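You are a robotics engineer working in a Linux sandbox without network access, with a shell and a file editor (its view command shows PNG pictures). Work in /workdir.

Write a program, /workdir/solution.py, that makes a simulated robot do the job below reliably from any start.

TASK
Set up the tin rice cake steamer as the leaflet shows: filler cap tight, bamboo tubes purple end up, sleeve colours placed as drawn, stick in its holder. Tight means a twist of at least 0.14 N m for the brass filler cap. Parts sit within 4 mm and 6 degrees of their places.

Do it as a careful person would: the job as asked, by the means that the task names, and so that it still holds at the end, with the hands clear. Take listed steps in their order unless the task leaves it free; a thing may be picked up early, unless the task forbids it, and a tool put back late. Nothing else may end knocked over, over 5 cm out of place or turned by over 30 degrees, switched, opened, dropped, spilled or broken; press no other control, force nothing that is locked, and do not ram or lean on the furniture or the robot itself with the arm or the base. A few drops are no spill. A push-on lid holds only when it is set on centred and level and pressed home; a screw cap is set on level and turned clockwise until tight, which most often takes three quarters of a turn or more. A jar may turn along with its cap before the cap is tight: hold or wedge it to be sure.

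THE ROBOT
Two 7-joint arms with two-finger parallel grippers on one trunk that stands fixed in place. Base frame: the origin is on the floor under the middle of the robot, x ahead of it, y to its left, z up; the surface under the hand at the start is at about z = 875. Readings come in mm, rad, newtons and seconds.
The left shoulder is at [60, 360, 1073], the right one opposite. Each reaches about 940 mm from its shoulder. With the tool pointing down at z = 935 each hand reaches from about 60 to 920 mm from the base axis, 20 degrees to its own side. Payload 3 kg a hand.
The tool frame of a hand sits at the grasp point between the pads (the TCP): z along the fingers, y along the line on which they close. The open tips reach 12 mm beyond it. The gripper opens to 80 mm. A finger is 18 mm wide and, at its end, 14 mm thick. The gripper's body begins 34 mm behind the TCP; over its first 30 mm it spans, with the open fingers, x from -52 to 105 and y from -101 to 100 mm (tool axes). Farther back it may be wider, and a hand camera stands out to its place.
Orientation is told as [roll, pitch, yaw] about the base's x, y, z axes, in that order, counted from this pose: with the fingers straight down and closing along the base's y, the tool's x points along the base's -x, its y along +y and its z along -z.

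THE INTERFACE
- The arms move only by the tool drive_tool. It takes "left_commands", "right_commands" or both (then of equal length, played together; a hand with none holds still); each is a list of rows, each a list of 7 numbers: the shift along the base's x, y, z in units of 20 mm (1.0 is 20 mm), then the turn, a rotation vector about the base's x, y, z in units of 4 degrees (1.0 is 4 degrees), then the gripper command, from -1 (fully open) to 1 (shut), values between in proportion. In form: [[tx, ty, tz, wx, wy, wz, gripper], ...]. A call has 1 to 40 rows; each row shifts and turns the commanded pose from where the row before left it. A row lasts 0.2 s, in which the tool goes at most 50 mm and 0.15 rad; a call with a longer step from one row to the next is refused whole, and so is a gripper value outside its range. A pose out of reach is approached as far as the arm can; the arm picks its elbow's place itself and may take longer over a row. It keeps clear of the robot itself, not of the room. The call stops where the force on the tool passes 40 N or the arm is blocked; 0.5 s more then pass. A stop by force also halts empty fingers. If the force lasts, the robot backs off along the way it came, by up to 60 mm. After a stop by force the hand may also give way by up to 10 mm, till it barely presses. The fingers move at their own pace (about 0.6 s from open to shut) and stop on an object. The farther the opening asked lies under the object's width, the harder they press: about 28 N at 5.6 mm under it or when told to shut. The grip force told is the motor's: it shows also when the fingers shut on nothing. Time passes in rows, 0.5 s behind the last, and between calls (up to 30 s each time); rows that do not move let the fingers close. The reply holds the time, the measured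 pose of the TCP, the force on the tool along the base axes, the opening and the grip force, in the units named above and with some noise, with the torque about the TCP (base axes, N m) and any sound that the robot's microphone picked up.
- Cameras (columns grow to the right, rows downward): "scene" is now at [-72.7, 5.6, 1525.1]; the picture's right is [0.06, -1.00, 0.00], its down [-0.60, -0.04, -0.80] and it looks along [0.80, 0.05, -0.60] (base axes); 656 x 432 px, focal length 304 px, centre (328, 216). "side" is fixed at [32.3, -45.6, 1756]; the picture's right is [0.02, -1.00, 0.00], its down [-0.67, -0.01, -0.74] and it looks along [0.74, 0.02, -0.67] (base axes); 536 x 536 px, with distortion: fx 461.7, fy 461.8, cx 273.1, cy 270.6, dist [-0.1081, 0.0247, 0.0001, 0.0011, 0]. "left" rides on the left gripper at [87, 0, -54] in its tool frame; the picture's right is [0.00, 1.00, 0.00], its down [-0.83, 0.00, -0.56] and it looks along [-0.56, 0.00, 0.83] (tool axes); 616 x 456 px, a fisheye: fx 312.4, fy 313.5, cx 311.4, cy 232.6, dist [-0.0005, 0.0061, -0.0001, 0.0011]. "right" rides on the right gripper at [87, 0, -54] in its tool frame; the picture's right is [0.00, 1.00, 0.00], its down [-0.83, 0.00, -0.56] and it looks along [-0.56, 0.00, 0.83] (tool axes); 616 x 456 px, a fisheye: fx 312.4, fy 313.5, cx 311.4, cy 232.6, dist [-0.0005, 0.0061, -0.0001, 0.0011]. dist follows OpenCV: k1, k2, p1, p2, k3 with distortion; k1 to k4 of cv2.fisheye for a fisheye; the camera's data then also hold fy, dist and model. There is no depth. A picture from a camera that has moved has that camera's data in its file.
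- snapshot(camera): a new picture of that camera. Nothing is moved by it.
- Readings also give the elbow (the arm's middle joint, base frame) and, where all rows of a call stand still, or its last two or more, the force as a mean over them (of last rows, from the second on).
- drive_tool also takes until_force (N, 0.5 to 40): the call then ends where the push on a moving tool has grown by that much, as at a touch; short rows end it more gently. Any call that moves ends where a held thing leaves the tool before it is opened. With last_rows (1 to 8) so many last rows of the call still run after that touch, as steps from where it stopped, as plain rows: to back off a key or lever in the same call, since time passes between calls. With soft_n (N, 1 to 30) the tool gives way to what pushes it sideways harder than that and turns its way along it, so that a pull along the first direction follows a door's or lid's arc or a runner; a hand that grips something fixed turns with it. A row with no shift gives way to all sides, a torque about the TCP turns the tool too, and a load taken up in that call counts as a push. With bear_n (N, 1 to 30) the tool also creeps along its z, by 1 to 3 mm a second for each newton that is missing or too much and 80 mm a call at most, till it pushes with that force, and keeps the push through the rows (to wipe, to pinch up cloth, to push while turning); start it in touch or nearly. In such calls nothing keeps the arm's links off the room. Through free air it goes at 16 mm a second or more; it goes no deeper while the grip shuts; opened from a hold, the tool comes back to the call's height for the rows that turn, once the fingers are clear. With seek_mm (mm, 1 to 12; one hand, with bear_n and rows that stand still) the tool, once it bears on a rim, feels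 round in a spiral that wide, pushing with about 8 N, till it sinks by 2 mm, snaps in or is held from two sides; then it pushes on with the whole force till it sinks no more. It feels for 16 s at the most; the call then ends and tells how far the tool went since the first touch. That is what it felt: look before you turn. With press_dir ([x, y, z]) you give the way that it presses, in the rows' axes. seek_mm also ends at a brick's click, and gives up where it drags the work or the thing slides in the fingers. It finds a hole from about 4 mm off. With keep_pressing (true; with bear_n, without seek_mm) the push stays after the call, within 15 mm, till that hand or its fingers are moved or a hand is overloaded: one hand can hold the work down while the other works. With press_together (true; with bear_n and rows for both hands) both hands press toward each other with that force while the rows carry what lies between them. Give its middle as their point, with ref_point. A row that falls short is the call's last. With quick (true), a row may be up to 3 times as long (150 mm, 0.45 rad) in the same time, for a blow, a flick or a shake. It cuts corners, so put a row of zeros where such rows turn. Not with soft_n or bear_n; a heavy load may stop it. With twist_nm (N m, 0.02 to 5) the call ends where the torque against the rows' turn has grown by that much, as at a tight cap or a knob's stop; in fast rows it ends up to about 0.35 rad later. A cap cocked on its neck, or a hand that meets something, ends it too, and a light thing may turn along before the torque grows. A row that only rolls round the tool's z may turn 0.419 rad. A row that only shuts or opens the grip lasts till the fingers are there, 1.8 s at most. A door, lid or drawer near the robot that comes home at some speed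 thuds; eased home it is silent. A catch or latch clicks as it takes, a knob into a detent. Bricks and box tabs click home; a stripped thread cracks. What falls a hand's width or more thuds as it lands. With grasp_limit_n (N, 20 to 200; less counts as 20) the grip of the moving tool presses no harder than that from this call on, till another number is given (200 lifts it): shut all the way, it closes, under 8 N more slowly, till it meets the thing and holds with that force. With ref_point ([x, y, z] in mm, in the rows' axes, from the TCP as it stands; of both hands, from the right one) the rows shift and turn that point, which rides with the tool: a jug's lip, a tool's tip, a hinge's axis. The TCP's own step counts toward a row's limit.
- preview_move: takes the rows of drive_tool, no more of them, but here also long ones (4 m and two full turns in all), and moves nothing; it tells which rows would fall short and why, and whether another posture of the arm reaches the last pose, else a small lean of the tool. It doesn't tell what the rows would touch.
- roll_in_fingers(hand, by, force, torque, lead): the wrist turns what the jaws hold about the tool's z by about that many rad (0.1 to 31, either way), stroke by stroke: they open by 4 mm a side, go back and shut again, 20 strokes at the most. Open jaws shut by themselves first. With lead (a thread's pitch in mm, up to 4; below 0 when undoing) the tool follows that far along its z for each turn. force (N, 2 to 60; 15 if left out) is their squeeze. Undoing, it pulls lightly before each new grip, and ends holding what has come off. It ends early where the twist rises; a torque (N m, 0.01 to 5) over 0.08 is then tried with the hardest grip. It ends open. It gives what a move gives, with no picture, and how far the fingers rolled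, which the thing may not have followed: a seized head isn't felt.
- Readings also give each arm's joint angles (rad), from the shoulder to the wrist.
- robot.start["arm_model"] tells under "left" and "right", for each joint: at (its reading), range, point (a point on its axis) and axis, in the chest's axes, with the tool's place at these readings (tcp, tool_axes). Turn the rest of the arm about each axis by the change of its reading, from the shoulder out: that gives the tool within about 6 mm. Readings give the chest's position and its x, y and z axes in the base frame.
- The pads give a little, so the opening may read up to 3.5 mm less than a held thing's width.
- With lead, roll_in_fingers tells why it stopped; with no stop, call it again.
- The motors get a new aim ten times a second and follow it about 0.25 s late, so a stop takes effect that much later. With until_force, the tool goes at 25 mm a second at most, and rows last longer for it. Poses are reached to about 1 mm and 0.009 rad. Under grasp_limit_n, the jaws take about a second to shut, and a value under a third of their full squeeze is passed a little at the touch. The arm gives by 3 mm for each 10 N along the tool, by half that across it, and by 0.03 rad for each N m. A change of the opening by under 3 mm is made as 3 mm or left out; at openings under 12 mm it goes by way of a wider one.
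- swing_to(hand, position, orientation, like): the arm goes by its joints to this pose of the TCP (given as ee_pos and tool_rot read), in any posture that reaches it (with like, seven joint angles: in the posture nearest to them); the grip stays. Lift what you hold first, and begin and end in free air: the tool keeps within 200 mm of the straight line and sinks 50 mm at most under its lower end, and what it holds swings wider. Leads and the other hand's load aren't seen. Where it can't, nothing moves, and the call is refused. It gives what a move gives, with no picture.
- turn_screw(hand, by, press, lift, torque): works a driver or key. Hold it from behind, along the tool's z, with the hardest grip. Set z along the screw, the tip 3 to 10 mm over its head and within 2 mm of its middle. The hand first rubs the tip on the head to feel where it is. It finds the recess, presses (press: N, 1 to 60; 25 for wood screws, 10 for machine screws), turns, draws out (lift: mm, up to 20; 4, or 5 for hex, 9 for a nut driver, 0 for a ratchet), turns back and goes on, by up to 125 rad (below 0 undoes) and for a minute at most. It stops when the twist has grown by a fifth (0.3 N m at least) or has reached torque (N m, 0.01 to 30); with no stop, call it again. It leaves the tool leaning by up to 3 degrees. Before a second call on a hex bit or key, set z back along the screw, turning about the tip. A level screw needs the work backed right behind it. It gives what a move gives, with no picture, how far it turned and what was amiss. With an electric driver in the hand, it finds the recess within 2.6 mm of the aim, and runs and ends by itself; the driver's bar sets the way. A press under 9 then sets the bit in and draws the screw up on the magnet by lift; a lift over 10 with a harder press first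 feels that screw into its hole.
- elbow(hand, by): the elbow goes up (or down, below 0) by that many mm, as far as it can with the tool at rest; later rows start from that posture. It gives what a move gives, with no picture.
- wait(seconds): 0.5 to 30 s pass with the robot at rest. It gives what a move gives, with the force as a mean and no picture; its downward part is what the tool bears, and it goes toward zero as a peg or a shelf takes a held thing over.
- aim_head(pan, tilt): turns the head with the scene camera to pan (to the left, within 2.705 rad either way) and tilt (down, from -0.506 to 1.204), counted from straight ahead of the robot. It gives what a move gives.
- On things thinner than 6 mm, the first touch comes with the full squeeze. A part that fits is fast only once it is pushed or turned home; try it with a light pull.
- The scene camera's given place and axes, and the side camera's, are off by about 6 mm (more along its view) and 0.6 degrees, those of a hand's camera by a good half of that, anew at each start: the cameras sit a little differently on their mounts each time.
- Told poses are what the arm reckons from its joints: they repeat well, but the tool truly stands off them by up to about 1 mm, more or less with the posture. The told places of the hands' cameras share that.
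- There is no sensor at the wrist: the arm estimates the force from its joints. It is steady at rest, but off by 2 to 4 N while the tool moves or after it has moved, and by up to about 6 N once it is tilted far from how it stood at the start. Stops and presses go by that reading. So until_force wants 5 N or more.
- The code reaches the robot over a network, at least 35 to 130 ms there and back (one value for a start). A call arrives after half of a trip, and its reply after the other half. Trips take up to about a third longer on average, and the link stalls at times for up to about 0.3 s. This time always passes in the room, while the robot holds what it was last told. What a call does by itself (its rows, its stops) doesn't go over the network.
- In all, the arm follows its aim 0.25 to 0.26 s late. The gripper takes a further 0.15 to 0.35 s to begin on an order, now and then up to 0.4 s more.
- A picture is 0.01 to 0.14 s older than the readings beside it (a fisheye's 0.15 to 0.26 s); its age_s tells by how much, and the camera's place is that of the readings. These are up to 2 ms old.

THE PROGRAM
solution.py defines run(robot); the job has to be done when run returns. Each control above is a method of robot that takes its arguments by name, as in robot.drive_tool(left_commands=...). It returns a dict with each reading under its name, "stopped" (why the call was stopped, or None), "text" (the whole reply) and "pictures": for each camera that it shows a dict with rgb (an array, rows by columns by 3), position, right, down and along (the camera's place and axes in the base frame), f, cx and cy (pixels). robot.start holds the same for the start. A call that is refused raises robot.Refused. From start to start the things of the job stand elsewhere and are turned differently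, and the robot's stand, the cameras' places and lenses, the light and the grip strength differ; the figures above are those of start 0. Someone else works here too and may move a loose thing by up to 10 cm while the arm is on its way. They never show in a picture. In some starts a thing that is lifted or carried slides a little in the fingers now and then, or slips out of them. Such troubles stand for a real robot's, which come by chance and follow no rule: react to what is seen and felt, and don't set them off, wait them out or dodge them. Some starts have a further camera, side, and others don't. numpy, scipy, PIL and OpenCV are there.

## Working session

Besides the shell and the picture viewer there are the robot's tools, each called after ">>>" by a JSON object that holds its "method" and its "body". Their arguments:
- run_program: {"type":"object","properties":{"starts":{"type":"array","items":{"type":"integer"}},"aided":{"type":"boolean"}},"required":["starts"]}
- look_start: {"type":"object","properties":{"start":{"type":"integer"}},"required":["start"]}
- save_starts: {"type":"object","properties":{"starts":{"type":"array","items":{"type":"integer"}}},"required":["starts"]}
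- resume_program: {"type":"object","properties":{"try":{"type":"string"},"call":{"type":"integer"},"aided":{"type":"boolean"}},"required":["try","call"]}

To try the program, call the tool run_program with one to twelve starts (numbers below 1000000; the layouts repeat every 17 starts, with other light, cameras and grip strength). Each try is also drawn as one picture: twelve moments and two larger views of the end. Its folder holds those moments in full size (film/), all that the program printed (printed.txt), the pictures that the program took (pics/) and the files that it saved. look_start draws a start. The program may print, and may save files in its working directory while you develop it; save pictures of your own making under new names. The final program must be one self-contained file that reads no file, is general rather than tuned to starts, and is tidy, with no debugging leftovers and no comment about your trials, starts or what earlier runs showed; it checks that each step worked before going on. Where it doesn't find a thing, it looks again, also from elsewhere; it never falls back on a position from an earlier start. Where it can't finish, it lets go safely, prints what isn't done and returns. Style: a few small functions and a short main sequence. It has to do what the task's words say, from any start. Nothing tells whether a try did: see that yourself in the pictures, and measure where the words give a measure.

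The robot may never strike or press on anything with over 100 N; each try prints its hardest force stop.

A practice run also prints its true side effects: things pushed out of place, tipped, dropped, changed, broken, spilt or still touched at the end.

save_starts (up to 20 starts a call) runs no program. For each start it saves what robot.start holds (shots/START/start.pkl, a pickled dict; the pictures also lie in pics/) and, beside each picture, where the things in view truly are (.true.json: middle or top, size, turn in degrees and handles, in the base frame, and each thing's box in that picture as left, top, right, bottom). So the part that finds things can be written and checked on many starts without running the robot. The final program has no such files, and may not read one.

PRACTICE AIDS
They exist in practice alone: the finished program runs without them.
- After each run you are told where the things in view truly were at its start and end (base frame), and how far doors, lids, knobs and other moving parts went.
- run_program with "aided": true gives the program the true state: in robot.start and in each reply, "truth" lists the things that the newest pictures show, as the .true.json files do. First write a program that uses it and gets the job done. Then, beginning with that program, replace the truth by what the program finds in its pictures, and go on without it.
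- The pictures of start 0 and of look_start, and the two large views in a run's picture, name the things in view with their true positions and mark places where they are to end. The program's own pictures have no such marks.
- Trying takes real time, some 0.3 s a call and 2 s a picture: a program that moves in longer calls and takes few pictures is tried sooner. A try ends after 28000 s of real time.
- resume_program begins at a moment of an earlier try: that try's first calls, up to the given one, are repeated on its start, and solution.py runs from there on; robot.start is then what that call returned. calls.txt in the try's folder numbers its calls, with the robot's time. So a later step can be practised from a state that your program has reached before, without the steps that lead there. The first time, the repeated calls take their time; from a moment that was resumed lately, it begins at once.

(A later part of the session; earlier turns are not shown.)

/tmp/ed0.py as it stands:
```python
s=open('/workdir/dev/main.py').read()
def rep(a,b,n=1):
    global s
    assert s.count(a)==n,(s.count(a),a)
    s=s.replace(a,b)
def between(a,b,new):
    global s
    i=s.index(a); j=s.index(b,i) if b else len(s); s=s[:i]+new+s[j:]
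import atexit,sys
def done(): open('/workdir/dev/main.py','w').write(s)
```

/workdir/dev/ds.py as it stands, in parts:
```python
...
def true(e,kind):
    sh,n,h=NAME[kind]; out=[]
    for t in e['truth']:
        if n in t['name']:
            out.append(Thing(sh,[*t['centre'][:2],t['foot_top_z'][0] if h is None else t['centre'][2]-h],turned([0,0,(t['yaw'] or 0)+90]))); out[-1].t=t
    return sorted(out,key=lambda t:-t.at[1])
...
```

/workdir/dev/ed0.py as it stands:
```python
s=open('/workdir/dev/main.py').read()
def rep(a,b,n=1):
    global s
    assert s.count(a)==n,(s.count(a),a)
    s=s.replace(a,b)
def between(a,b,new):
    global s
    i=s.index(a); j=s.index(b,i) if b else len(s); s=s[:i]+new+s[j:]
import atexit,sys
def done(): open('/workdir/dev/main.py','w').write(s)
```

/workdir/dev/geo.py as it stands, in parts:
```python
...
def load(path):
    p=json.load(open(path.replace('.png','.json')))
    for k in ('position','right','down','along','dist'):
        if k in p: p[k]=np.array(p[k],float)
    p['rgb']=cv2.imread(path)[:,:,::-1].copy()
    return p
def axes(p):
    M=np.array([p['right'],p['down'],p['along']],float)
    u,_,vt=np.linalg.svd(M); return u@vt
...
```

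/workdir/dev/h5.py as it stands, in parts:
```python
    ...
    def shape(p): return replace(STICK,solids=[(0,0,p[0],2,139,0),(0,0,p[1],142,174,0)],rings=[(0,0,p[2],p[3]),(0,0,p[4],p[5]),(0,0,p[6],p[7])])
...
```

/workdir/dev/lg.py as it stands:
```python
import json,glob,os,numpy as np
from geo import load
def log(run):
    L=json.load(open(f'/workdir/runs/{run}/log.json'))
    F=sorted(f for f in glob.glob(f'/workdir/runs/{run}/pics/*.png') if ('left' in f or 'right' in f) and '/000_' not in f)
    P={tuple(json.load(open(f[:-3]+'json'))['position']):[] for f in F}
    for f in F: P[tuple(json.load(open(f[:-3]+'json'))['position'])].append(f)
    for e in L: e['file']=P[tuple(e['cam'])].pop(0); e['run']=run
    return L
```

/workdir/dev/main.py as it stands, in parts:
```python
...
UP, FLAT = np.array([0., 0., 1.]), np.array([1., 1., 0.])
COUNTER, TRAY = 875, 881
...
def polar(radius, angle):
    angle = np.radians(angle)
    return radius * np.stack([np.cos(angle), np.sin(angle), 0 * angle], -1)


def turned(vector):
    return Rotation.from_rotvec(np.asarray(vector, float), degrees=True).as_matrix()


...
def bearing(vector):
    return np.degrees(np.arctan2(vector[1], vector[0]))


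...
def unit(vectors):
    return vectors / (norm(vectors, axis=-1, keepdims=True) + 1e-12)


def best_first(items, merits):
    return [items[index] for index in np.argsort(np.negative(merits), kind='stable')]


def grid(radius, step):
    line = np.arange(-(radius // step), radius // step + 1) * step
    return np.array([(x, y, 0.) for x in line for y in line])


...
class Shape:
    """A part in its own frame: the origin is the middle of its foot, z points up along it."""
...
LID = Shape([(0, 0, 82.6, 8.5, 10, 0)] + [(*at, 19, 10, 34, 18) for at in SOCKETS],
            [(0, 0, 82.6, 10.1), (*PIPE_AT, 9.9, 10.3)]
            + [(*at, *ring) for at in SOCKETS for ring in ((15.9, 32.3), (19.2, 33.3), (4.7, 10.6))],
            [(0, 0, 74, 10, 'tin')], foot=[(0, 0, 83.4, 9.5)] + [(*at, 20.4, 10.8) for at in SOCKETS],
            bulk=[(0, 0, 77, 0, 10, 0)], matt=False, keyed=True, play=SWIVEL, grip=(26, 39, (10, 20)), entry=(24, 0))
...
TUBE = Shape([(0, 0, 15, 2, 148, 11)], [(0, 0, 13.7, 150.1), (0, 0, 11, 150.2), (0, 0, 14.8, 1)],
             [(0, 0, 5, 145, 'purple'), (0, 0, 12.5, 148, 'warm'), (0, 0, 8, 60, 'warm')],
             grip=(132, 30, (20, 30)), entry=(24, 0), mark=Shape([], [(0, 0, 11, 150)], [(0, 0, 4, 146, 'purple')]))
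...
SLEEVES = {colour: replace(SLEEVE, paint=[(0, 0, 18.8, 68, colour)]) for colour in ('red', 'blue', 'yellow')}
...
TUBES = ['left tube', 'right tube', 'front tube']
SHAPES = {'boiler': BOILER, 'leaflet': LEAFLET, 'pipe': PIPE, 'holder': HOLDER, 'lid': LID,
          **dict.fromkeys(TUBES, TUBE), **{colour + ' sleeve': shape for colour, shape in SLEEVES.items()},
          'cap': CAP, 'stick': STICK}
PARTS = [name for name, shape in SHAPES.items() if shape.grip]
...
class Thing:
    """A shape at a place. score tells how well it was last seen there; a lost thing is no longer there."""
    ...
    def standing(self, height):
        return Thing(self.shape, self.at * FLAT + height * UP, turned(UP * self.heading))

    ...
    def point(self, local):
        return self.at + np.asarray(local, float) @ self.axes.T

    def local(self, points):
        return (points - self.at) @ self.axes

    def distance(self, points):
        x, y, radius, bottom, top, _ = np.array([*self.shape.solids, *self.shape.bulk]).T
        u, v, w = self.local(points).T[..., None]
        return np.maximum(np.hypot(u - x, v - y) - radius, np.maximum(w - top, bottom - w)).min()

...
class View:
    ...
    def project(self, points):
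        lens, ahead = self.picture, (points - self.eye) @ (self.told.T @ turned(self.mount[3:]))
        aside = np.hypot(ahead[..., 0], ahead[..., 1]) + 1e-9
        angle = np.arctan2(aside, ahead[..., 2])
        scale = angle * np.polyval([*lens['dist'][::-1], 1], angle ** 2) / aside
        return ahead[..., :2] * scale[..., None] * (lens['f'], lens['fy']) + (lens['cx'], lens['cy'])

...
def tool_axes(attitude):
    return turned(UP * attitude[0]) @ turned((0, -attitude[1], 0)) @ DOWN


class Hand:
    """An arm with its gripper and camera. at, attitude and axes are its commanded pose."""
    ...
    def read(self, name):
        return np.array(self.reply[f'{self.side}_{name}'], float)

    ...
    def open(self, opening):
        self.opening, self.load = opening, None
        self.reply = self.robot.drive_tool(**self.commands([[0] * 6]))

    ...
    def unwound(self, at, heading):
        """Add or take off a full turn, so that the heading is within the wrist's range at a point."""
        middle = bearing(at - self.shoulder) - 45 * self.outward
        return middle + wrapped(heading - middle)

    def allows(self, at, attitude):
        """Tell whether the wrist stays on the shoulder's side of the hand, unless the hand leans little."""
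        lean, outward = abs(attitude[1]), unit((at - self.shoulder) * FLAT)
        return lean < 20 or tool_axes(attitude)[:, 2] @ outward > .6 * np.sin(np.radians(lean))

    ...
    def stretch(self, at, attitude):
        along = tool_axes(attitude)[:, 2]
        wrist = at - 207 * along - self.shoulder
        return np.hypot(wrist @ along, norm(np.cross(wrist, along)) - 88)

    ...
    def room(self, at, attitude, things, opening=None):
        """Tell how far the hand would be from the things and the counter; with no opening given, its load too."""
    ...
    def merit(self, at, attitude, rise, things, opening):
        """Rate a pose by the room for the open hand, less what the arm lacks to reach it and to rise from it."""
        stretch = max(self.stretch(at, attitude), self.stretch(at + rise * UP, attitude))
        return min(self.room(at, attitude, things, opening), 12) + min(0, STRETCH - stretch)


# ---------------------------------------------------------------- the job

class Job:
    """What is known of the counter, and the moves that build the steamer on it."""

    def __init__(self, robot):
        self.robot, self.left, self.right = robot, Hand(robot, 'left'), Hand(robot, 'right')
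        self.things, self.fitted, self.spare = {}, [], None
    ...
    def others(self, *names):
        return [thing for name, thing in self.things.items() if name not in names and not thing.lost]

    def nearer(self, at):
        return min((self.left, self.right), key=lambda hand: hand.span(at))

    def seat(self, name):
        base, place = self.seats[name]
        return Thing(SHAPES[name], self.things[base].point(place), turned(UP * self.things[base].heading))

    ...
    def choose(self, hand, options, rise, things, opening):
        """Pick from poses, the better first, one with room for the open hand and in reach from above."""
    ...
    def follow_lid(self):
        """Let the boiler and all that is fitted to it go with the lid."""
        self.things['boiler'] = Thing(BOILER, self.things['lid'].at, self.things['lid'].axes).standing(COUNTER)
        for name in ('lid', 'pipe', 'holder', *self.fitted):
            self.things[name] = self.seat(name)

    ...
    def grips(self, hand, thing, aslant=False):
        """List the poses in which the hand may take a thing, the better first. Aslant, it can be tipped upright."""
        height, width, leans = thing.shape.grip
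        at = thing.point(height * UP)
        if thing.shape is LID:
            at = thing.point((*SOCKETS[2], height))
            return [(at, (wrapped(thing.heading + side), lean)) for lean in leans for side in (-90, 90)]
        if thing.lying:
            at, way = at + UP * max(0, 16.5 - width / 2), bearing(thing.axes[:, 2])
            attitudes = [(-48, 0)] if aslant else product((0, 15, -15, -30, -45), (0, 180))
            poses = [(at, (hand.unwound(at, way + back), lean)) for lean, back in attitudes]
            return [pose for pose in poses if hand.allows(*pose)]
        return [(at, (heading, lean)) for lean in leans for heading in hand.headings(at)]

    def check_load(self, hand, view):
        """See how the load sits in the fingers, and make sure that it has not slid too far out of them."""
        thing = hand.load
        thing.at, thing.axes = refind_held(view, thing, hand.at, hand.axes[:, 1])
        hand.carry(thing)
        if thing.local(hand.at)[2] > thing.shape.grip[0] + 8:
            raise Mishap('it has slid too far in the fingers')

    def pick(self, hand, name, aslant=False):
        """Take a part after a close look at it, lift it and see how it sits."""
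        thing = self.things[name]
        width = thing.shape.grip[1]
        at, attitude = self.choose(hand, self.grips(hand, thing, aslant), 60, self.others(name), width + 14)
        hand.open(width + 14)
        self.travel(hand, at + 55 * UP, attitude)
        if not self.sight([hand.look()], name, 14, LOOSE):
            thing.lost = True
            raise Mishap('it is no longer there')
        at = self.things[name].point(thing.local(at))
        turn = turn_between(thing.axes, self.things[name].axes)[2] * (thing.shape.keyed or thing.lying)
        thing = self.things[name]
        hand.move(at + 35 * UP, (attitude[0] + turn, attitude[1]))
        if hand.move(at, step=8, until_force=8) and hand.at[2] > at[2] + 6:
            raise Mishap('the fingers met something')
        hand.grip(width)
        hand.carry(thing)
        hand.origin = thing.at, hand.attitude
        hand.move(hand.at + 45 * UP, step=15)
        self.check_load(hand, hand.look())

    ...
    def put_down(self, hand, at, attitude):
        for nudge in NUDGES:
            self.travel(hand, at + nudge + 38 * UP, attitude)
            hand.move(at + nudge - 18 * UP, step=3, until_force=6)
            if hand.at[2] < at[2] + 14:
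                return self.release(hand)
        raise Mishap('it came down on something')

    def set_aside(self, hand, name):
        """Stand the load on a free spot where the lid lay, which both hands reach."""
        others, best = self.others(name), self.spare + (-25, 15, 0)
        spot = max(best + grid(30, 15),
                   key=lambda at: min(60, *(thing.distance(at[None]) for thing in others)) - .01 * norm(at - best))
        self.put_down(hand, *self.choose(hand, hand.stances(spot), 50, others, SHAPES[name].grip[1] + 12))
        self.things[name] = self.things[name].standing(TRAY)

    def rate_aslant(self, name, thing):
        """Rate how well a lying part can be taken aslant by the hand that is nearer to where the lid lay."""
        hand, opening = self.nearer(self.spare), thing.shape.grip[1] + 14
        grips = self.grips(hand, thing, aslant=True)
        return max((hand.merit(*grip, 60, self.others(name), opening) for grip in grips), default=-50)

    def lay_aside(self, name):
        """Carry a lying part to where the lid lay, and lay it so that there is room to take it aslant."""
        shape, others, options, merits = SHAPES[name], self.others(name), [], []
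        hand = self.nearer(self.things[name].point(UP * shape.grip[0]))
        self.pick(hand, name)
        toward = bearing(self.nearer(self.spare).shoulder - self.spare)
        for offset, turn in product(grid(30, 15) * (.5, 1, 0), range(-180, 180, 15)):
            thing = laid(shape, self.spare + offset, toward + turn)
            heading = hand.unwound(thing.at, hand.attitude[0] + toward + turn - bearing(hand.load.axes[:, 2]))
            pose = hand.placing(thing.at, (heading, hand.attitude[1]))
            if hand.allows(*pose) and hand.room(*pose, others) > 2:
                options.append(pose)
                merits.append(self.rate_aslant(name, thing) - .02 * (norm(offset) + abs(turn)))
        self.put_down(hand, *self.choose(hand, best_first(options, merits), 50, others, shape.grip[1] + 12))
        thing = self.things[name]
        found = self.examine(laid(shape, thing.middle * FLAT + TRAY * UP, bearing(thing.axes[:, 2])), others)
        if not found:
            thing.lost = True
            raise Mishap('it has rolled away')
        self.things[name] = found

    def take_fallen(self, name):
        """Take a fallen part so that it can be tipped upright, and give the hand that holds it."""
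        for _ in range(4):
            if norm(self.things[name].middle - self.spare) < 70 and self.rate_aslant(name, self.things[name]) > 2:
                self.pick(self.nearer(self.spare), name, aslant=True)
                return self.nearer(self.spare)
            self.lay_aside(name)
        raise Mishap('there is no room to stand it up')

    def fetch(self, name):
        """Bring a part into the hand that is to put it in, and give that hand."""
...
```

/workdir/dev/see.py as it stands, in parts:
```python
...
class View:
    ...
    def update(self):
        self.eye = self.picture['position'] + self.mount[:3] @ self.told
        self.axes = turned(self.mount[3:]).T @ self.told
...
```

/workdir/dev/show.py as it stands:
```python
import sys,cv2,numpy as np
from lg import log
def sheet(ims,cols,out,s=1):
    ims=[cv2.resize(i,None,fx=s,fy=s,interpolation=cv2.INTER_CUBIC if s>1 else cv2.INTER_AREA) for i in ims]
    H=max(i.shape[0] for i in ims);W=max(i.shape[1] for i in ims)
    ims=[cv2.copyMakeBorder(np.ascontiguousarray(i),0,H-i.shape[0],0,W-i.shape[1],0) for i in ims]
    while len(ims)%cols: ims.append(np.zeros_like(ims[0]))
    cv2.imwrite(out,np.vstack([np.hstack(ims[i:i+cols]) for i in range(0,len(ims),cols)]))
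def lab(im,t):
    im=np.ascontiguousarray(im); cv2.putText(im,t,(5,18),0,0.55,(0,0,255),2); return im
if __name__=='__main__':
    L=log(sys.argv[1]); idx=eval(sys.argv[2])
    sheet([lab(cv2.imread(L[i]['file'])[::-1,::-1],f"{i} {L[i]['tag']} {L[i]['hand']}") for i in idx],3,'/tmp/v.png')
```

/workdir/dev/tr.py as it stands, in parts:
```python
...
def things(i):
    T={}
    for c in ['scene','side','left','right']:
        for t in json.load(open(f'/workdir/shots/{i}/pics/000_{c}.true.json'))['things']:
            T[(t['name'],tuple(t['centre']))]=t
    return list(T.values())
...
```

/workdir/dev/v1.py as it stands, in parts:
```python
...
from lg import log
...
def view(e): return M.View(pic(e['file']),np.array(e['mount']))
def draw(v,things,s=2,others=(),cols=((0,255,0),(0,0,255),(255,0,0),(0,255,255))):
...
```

View /workdir/runs/046_start84/film.png

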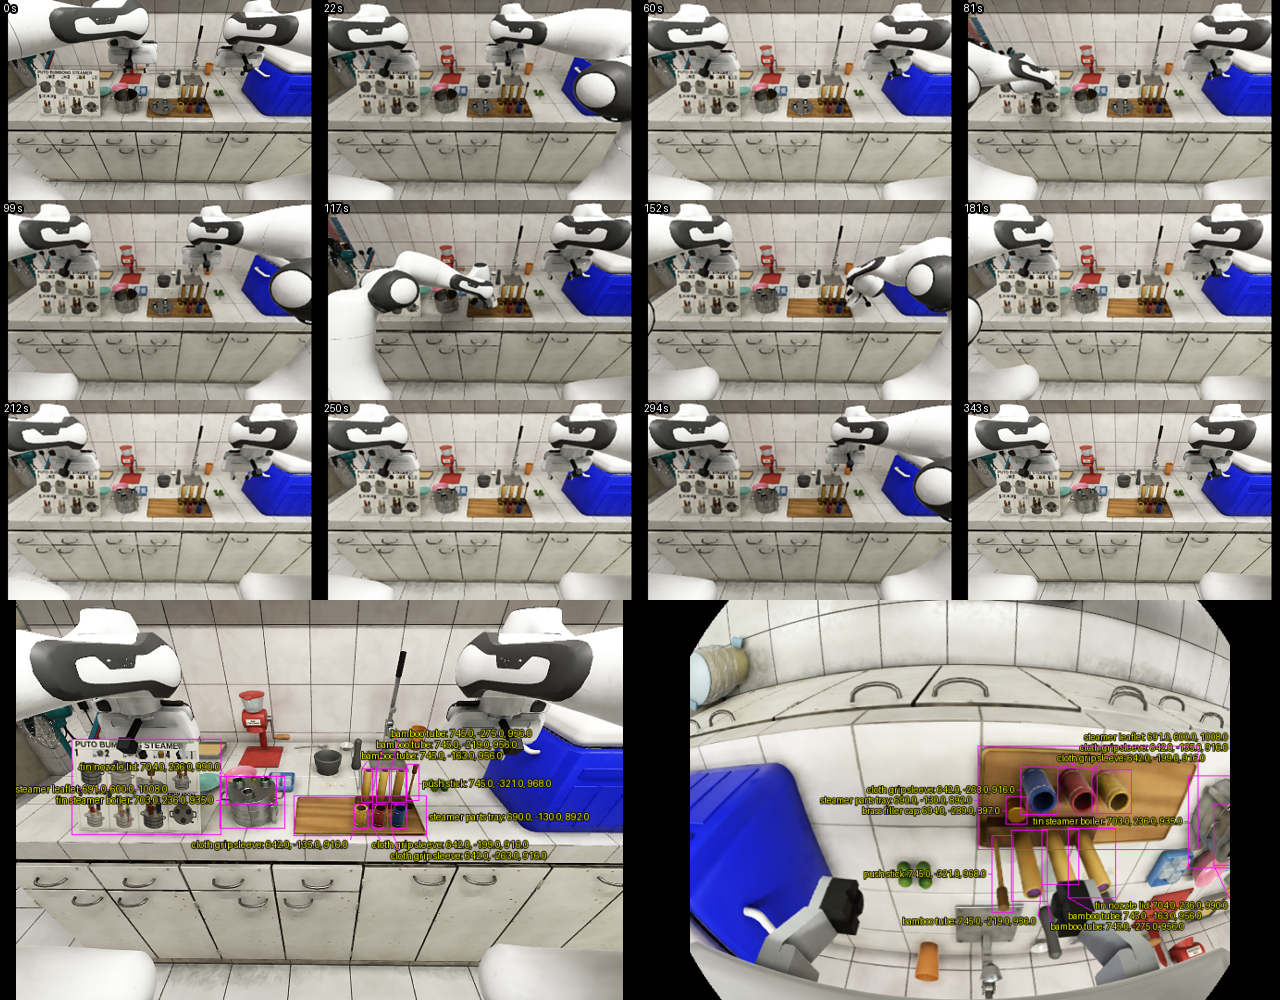

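```bash
cd /workdir; cat dev/mv.py; dev/py dev/mv.py 2>&1 | tail -50; grep -l "r200" runs/03[458]_*/out.txt runs/04[24]_*/out.txt
```

```text
import json,glob,numpy as np,sys
for f in sorted(glob.glob('runs/*/log.json')):
    try: L=json.load(open(f))
    except Exception: continue
    if not L or 'truth' not in L[0]: continue
    last={}
    for k,e in enumerate(L):
        for t in e['truth']:
            if not t.get('centre'): continue
            n=t['name']
            if not any(w in n for w in ('boiler','lid','cap','tray','leaflet','sleeve','stick')) or 'crusher' in n: continue
            c=np.array(t['centre'])
            seen=last.setdefault(n,[])
            if seen and min(np.linalg.norm(c-s) for s in seen)>25 and abs(c[2]-seen[0][2])<8 and (t.get('tilt') or 0)<10:
                if 'sleeve' in n and (len(seen)<3): pass
                else:
                    near=np.linalg.norm((c-np.array(e.get('tcp',[0,0,0])))[:2])
                    if near>25 or 'boiler' in n: print(f.split('/')[1],k+1,n,c,'from',min(seen,key=lambda s:np.linalg.norm(c-s)),e.get('hand'),e.get('caller',[''])[-2:],L[k-1].get('hand'),L[k-1].get('caller',[''])[-2:])
            if not seen or min(np.linalg.norm(c-s) for s in seen)>10: seen.append(c)
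021_start1 64 cloth grip sleeve [692. -55. 916.] from [709.  16. 916.] left [''] right ['']
021_start6 20 cloth grip sleeve [ 662. -255.  916.] from [ 633. -252.  916.] right [''] left ['']
024_start13 75 cloth grip sleeve [ 643. -163.  916.] from [ 639. -190.  916.] right [''] right ['']
024_start2 20 cloth grip sleeve [ 702. -226.  916.] from [ 647. -196.  916.] right [''] left ['']
025_start2 24 brass filler cap [663.   8. 897.] from [ 653. -314.  897.] left ['in_place', 'look_at'] right ['pass_over', 'pick']
025_start2 63 cloth grip sleeve [663.   8. 916.] from [ 644. -132.  916.] left ['in_place', 'look_at'] right ['pass_over', 'pick']
025_start5 24 brass filler cap [674.   8. 897.] from [ 629. -305.  897.] left ['in_place', 'look_at'] right ['pass_over', 'pick']
025_start5 63 cloth grip sleeve [675.  11. 916.] from [ 640. -123.  916.] left ['in_place', 'look_at'] right ['pass_over', 'pick']
025_start5 71 cloth grip sleeve [ 674. -126.  916.] from [ 640. -123.  916.] right ['pass_over', 'pick'] right ['pass_over', 'pick']
026_start13 23 brass filler cap [ 682. -372.  897.] from [ 652. -372.  897.] right ['refresh', 'look_at'] right ['pass_over', 'pick']
026_start3 57 cloth grip sleeve [ 757. -164.  916.] from [ 692. -185.  916.] right ['pass_over', 'pick'] right ['refresh', 'look_at']
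026_start4 61 cloth grip sleeve [ 684. -230.  916.] from [ 631. -248.  916.] right ['pass_over', 'pick'] right ['refresh', 'look_at']
026_start8 75 cloth grip sleeve [645.  -6. 916.] from [656.  53. 916.] right ['refresh', 'look_at'] right ['pass_over', 'pick']
032_start7 75 cloth grip sleeve [ 642. -292.  916.] from [ 627. -258.  916.] right ['fetch', 'pick'] right ['refresh', 'look_at']
033_start3 35 cloth grip sleeve [ 742. -302.  916.] from [ 692. -313.  916.] right ['fetch', 'pick'] right ['refresh', 'look_at']
034_start19 23 cloth grip sleeve [ 705. -246.  916.] from [ 649. -260.  916.] right ['fetch', 'pick'] right ['refresh', 'look_at']
034_start32 23 cloth grip sleeve [ 692. -332.  916.] from [ 654. -308.  916.] right ['fetch', 'pick'] right ['refresh', 'look_at']
035_start28 17 tin steamer boiler [745. 202. 935.] from [679. 196. 935.] left ['fetch', 'pick'] right ['refresh', 'look_at']
037_start44 33 cloth grip sleeve [ 676. -316.  916.] from [ 630. -303.  916.] right ['fetch', 'pick'] right ['refresh', 'look_at']
037_start47 43 brass filler cap [ 662. -137.  897.] from [657. -49. 897.] left ['fetch', 'pick'] right ['refresh', 'look_at']
037_start48 33 cloth grip sleeve [ 721. -383.  916.] from [ 674. -357.  916.] right ['fetch', 'pick'] right ['refresh', 'look_at']
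038_start51 74 cloth grip sleeve [722.  -7. 916.] from [ 699. -130.  916.] left ['inspect', 'look_at'] right ['fetch', 'pick']
038_start53 74 cloth grip sleeve [ 683. -112.  916.] from [ 644. -132.  916.] right ['fetch', 'pick'] right ['refresh', 'look_at']
038_start55 71 cloth grip sleeve [ 686. -141.  916.] from [ 634. -184.  916.] right ['fetch', 'pick'] right ['refresh', 'look_at']
038_start55 87 cloth grip sleeve [ 643. -109.  916.] from [ 686. -141.  916.] left ['inspect', 'look_at'] right ['fetch', 'pick']
038_start58 59 cloth grip sleeve [707. -67. 916.] from [ 631. -130.  916.] right ['fetch', 'pick'] right ['refresh', 'look_at']
038_start60 13 tin steamer boiler [741. 181. 935.] from [669. 194. 935.] left ['read_leaflet', 'look_at'] left ['calibrate', 'look_at']
042_start63 60 cloth grip sleeve [643. -74. 916.] from [ 642. -135.  916.] right ['fetch', 'pick'] right ['refresh', 'look_at']
042_start65 59 cloth grip sleeve [ 726. -248.  916.] from [ 679. -229.  916.] right ['fetch', 'pick'] right ['refresh', 'look_at']
042_start66 59 cloth grip sleeve [ 693. -115.  916.] from [ 651. -180.  916.] right ['fetch', 'pick'] right ['refresh', 'look_at']
042_start69 83 cloth grip sleeve [ 699. -102.  916.] from [ 697. -131.  916.] left ['inspect', 'look_at'] right ['fetch', 'pick']
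042_start69 88 cloth grip sleeve [ 681. -155.  916.] from [ 697. -131.  916.] right ['fetch', 'pick'] right ['lookouts', 'look_at']
044_start76 68 cloth grip sleeve [ 687. -188.  916.] from [ 637. -213.  916.] right ['fetch', 'pick'] right ['fetch', 'pick']
044_start79 17 tin steamer boiler [656. 150. 935.] from [679. 196. 935.] left ['fetch', 'pick'] right ['refresh', 'look_at']
044_start81 69 cloth grip sleeve [660. -88. 916.] from [657. -50. 916.] left ['inspect', 'look_at'] right ['fetch', 'pick']
046_start84 29 brass filler cap [ 694. -289.  897.] from [ 645. -317.  897.] right ['fetch', 'pick'] right ['lookouts', 'look_at']
runs/034_start25/out.txt
runs/034_start27/out.txt
runs/034_start28/out.txt
runs/034_start32/out.txt
runs/042_start64/out.txt
```

```bash
cd /workdir; python3 - <<'EOF'
import json,glob
f=sorted(glob.glob('shots/0/pics/*scene*.true.json')+glob.glob('shots/0/*scene*.true.json'))[0]
for t in json.load(open(f)) if isinstance(json.load(open(f)),list) else json.load(open(f))['things']:
    if any(k in t['name'] for k in ('tray','lid','cap','stick','tube','sleeve','cooler','box')): print({k:v for k,v in t.items() if k!='box'})
EOF
ls runs/042_start61/pics | sed -n 17,22p; python3 -c "
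import pickle; s=pickle.load(open('/workdir/shots/0/start.pkl','rb')); print(s.keys())"
```

```text
{'name': 'tin nozzle lid', 'centre': [743.0, -6.0, 898.0], 'size': [166.0, 166.0, 34.0], 'yaw': -53.0, 'tilt': 0, 'foot_top_z': [881.0, 915.0]}
{'name': 'bamboo tube', 'centre': [803.0, -155.0, 956.0], 'size': [30.0, 30.0, 150.0], 'yaw': -88.0, 'tilt': 0, 'foot_top_z': [881.0, 1031.0]}
{'name': 'cloth grip sleeve', 'centre': [701.0, -194.0, 916.0], 'size': [41.0, 41.0, 70.0], 'yaw': -88.0, 'tilt': 0, 'foot_top_z': [881.0, 951.0]}
{'name': 'bamboo tube', 'centre': [805.0, -211.0, 956.0], 'size': [30.0, 30.0, 150.0], 'yaw': -88.0, 'tilt': 0, 'foot_top_z': [881.0, 1031.0]}
{'name': 'cloth grip sleeve', 'centre': [703.0, -258.0, 916.0], 'size': [41.0, 41.0, 70.0], 'yaw': -88.0, 'tilt': 0, 'foot_top_z': [881.0, 951.0]}
{'name': 'bamboo tube', 'centre': [807.0, -267.0, 956.0], 'size': [30.0, 30.0, 150.0], 'yaw': -88.0, 'tilt': 0, 'foot_top_z': [881.0, 1031.0]}
{'name': 'cloth grip sleeve', 'centre': [699.0, -130.0, 916.0], 'size': [41.0, 41.0, 70.0], 'yaw': -88.0, 'tilt': 0, 'foot_top_z': [881.0, 951.0]}
{'name': 'push stick', 'centre': [807.0, -313.0, 969.0], 'size': [16.0, 16.0, 175.0], 'yaw': -88.0, 'tilt': 1, 'foot_top_z': [881.0, 1056.0]}
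{'name': 'brass filler cap', 'centre': [708.0, -312.0, 897.0], 'size': [32.0, 32.0, 32.0], 'yaw': -88.0, 'tilt': 0, 'foot_top_z': [881.0, 913.0]}
{'name': 'steamer parts tray', 'centre': [747.0, -124.0, 892.0], 'size': [440.0, 200.0, 34.0], 'yaw': -88.0, 'tilt': 0, 'foot_top_z': [875.0, 909.0]}
021_right.json
021_right.png
024_right.json
024_right.png
028_right.json
028_right.png
dict_keys(['stopped', 'text', 'clock', 'left_ee_pos', 'left_tool_rot', 'left_ft_force', 'left_wrist_torque', 'left_width', 'left_grasp_force', 'left_joint angles', 'left_elbow', 'right_ee_pos', 'right_tool_rot', 'right_ft_force', 'right_wrist_torque', 'right_width', 'right_grasp_force', 'right_joint angles', 'right_elbow', 'chest position', 'chest axes', 'head pan, tilt', 'pictures', 'arm_model'])
```

```bash
cd /workdir; cat > dev/mc.py <<'EOF'
"""Geometry-only Monte Carlo: the mover shifts one loose part; can every part still be fetched?"""
import sys,json,glob,pickle,numpy as np,collections,io,contextlib
import main as M
from main import *
from multiprocessing import Pool
class R:
    Refused=KeyError
    start=pickle.load(open('/workdir/shots/0/start.pkl','rb'))
def move(self,to,attitude=None,**k):
    if attitude is not None: self.attitude=np.array(attitude,float)
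    self.at,self.axes=np.array(to,float),tool_axes(self.attitude)
    if self.load: self.load.at,self.load.axes=self.at+self.axes@self.hold.at,self.axes@self.hold.axes
    return False
def opn(self,o): self.opening,self.load=o,None; self.reply={**self.reply,self.side+'_width':o}
def grip(self,w): opn(self,w)
Hand.move=move; Hand.open=opn; Hand.grip=grip; Hand.look=lambda s:None; Hand.relax=lambda s:None
Hand.reaches=lambda s,h,l,a: max(s.stretch(h,a),s.stretch(l,a))<712
Job.sight=lambda *a,**k:True; Job.check_load=lambda *a:None
Job.travel=lambda s,h,to,att,alone=True: h.move(to,att)
Job.make_way=lambda *a:None
LAY={}
for f in sorted(glob.glob('/workdir/runs/04[24]_*/log.json')):
    k=int(f.split('start')[1].split('/')[0])%17
    L=json.load(open(f)); e=[e for e in L if 'rack' in e['things'] and 'read_leaflet' in e['caller']]
    if e and 'start67' not in f or '044' in f: LAY[k]=e[0]['things']
def world(k):
    j=Job(R()); T=LAY[k]
    for n,(at,ax) in T.items():
        if n!='rack': j.things[n]=Thing(SHAPES[n],at,np.array(ax))
    tubes=[j.things[n] for n in TUBES]
    holes=[t.at[:2] for t in (*tubes,j.things['stick'])]
    line=np.linspace(holes[0]+10*unit(holes[0]-holes[-1]),holes[-1],8)
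    j.things['rack']=Thing(Shape([(*at,26,0,28,0) for at in holes],bulk=[(*at,32,0,28,0) for at in line]),TRAY*UP)
    j.spare=j.things['lid'].at.copy()
    j.seats.update({c+' sleeve':(t,(0,0,24)) for c,t in zip(('yellow','blue','red'),TUBES)})
    u=unit((tubes[0].at-tubes[2].at)*FLAT); j.tray=Thing(LID,j.spare-118*u,turned(UP*(bearing(u)-90)))
    j.things['lid']=j.seat('lid'); j.fitted=['lid']; j.follow_lid()
    return j
def shift(j,name,rng):
    t=j.things[name]; r=t.shape.solids[0][2]
    for _ in range(300):
        at=t.at+polar(rng.uniform(50,100),rng.uniform(0,360)); l=j.tray.local(at)
        pts=np.array([at+UP*z for z in (5,20)])
        if abs(l[0])<96-r and abs(l[1])<216-r and all(o.distance(pts)>r+(-6 if o is j.things['rack'] else 2) for o in j.others(name)):
            t.at=at; return True
ORDER=['cap',*TUBES,'yellow sleeve','blue sleeve','red sleeve','stick']
def one(seed):
    rng=np.random.default_rng(seed); k=int(rng.choice(list(LAY))); j=world(k)
    when,who=CASES[seed%len(CASES)]
    if who=='any': who=str(rng.choice(list(SLEEVES)))+' sleeve'
    n0=[0]; sa=Job.set_aside
    for name in ORDER:
        try:
            if name==when:
                if who=='relay':
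                    j.pick(j.right,name); j.set_aside(j.right,name); shift(j,name,rng); moved=name
                else: shift(j,who,rng); moved=who
                where=j.tray.local(j.things[moved].at)[:2].round()
            with contextlib.redirect_stdout(io.StringIO()):
                h=j.fetch(name)
        except Mishap as m: return (when,CASES[seed%len(CASES)][1]),f'{name}: {m}',seed,k,locals().get('where')
        h.load=None; j.fitted.append(name); j.follow_lid()
        for hand in (j.left,j.right): hand.move(hand.home,(0,0))
    return (when,CASES[seed%len(CASES)][1]),None,seed,k,None
CASES=[('cap','cap'),('cap','any'),('cap','relay'),('left tube','any'),('left tube','relay'),('yellow sleeve','any'),('yellow sleeve','relay')]
if __name__=='__main__':
    if len(sys.argv)>2: CASES[:]=[CASES[i] for i in eval(sys.argv[2])]
    C=collections.Counter(); F=collections.defaultdict(list)
    with Pool(2) as p:
        for case,err,seed,k,where in p.imap_unordered(one,range(int(sys.argv[1]))):
            C[case]+=1
            if err: F[case,err].append((seed,k,where is not None and where.tolist()))
    print(len(LAY),dict(C))
    for k,v in F.items(): print(k,len(v),v[:12])
EOF
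time dev/py dev/mc.py 280
```

```text
17 {('cap', 'cap'): 40, ('cap', 'any'): 40, ('cap', 'relay'): 40, ('left tube', 'any'): 40, ('left tube', 'relay'): 40, ('yellow sleeve', 'any'): 40, ('yellow sleeve', 'relay'): 40}
(('cap', 'cap'), 'cap: there is no room for the right hand') 40 [(0, 7, [2.0, -130.0]), (7, 9, [6.0, -172.0]), (14, 12, [4.0, -108.0]), (21, 15, [-13.0, -106.0]), (28, 16, [6.0, -176.0]), (35, 11, [3.0, -184.0]), (42, 11, [-7.0, -151.0]), (49, 10, [-3.0, -117.0]), (56, 0, [1.0, -194.0]), (63, 1, [-6.0, -92.0]), (70, 4, [15.0, -179.0]), (77, 11, [7.0, -135.0])]
(('cap', 'any'), 'cap: there is no room for the right hand') 1 [(50, 6, [-50.0, 89.0])]
real	4m49.820s
user	8m16.021s
sys	1m17.560s
```

```bash
cd /workdir; dev/py - <<'EOF'
exec(open('/workdir/dev/ed0.py').read())
rep("""            at, way = at + UP * max(0, 16.5 - width / 2), bearing(thing.axes[:, 2])
            attitudes = [(-48, 0)] if aslant else product((0, 15, -15, -30, -45), (0, 180))
            poses = [(at, (hand.unwound(at, way + back), lean)) for lean, back in attitudes]
            return [pose for pose in poses if hand.allows(*pose)]
""", """            way, shares = bearing(thing.axes[:, 2]), (1, .55, .2) if thing.shape is TUBE and not aslant else (1,)
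            points = [thing.point(share * height * UP) + UP * max(0, 16.5 - width / 2) for share in shares]
            attitudes = [(-48, 0)] if aslant else list(product((0, 15, -15, -30, -45), (0, 180)))
            poses = [(at, (hand.unwound(at, way + back), lean)) for at in points for lean, back in attitudes]
            return [pose for pose in poses if hand.allows(*pose)]
""")
rep('''    def check_load(self''', '''    def rate(self, hand, thing, others, aslant=False):
        """Rate the best of the poses in which the hand may take a thing."""
        grips, opening = self.grips(hand, thing, aslant), thing.shape.grip[1] + 14
        return max((hand.merit(*grip, 60, others, opening) for grip in grips), default=-50)

    def make_room(self, hand, name):
        """If it is the sleeves that hem a part in, move them away, the nearer first, till there is room."""
        thing = self.things[name]
        sleeves = [other for other in PARTS if other.endswith('sleeve') and other not in self.fitted]
        for sleeve in sorted(sleeves, key=lambda other: norm(self.things[other].middle - thing.middle)):
            if self.rate(hand, thing, self.others(name)) > 3 or self.rate(hand, thing, self.others(name, *sleeves)) < 2:
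                return
            if not self.things[sleeve].lying:
                helper = self.nearer(self.things[sleeve].at)
                self.pick(helper, sleeve)
                self.set_aside(helper, sleeve, SIDING)

    def check_load(self''')
rep("""        thing = self.things[name]
        width = thing.shape.grip[1]
        at, attitude = self.choose(""", """        if not name.endswith('sleeve'):
            self.make_room(hand, name)
        thing = self.things[name]
        width = thing.shape.grip[1]
        at, attitude = self.choose(""")
between("    def set_aside(self", "    def lay_aside(self", '''    def set_aside(self, hand, name, places=RELAY):
        """Stand the load on a free spot near where the lid lay, which both hands reach."""
        others, spots = self.others(name), self.spare + places
        gaps = np.array([min(60, *(thing.distance(at[None]) for thing in others)) for at in spots])
        merits = gaps - .01 * norm(places - places.mean(0), axis=1)
        stances = [pose for at in best_first(spots[gaps > 28], merits[gaps > 28])[:3] for pose in hand.stances(at)]
        self.put_down(hand, *self.choose(hand, stances, 50, others, SHAPES[name].grip[1] + 12))
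        self.things[name] = self.things[name].standing(TRAY)

''')
rep("""        hand = self.nearer(self.things[name].point(UP * shape.grip[0]))
        self.pick(hand, name)
        toward = bearing(self.nearer(self.spare).shoulder - self.spare)
""", """        hand, taker = self.nearer(self.things[name].point(UP * shape.grip[0])), self.nearer(self.spare)
        self.pick(hand, name)
        toward = bearing(taker.shoulder - self.spare)
""")
rep("merits.append(self.rate_aslant(name, thing) - .02", "merits.append(self.rate(taker, thing, others, aslant=True) - .02")
rep("""        for _ in range(4):
            if norm(self.things[name].middle - self.spare) < 70 and self.rate_aslant(name, self.things[name]) > 2:
                self.pick(self.nearer(self.spare), name, aslant=True)
                return self.nearer(self.spare)
""", """        hand = self.nearer(self.spare)
        for _ in range(4):
            thing = self.things[name]
            if norm(thing.middle - self.spare) < 70 and self.rate(hand, thing, self.others(name), aslant=True) > 2:
                self.pick(hand, name, aslant=True)
                return hand
""")
rep("""# ---------------------------------------------------------------- the job

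""", """# ---------------------------------------------------------------- the job

# Spots on the tray, from where the lid lay: to pass a part from hand to hand, and to get one out of the way.
RELAY, SIDING = grid(30, 15) + (-25, 15, 0), np.array([(55., y, 0.) for y in (-60, 0, 60)])


""")
done()
EOF
awk 'length>120 {print NR": "$0}' dev/main.py; time dev/py dev/mc.py 100 "[0]"
```

```text
17 {('cap', 'cap'): 100}
(('cap', 'cap'), 'cap: there is no room for the right hand') 26 [(3, 6, [6.0, -156.0]), (6, 1, [12.0, -168.0]), (9, 1, [12.0, -184.0]), (10, 6, [4.0, -114.0]), (13, 8, [14.0, -159.0]), (17, 5, [5.0, -131.0]), (20, 8, [11.0, -138.0]), (23, 10, [4.0, -129.0]), (25, 2, [9.0, -119.0]), (26, 7, [14.0, -156.0]), (30, 11, [5.0, -116.0]), (32, 7, [14.0, -167.0])]
real	3m21.952s
user	5m42.979s
sys	0m55.331s
```

```bash
cd /workdir; cat > dev/r1.py <<'EOF'
from v1 import *
L=log('044_start80'); 
e=[e for e in L if 'pick' in e['caller'] and e['hand']=='right']
T=[np.array(t['centre']) for t in L[4]['truth'] if 'tube' in t['name']]; T.sort(key=lambda c:-c[1])
u=M.unit(T[0]-T[2]); w=np.cross(u,M.UP); o=T[0]*M.FLAT
ims=[]
for k in (0,-4,-2,-1):
    v=view(e[k]); im=draw(v,[],2)
    for hw,a,b,z,col in ((25,28,-186,909,(0,255,0)),(25,28,-186,881,(0,0,255))):
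        c=[o+u*s+w*t+z*M.UP for s,t in ((a,hw),(a,-hw),(b,-hw),(b,hw))]
        for p,q in zip(c,c[1:]+c[:1]):
            for x in v.project(np.linspace(p,q,40)): cv2.circle(im,tuple(int(round((c+.5)*2-.5)) for c in x),1,col,-1)
    ims.append(im[::-1,::-1])
sheet(ims,2,'/tmp/v.png',.6)
EOF
dev/py dev/r1.py
```

```text
(no output)
```

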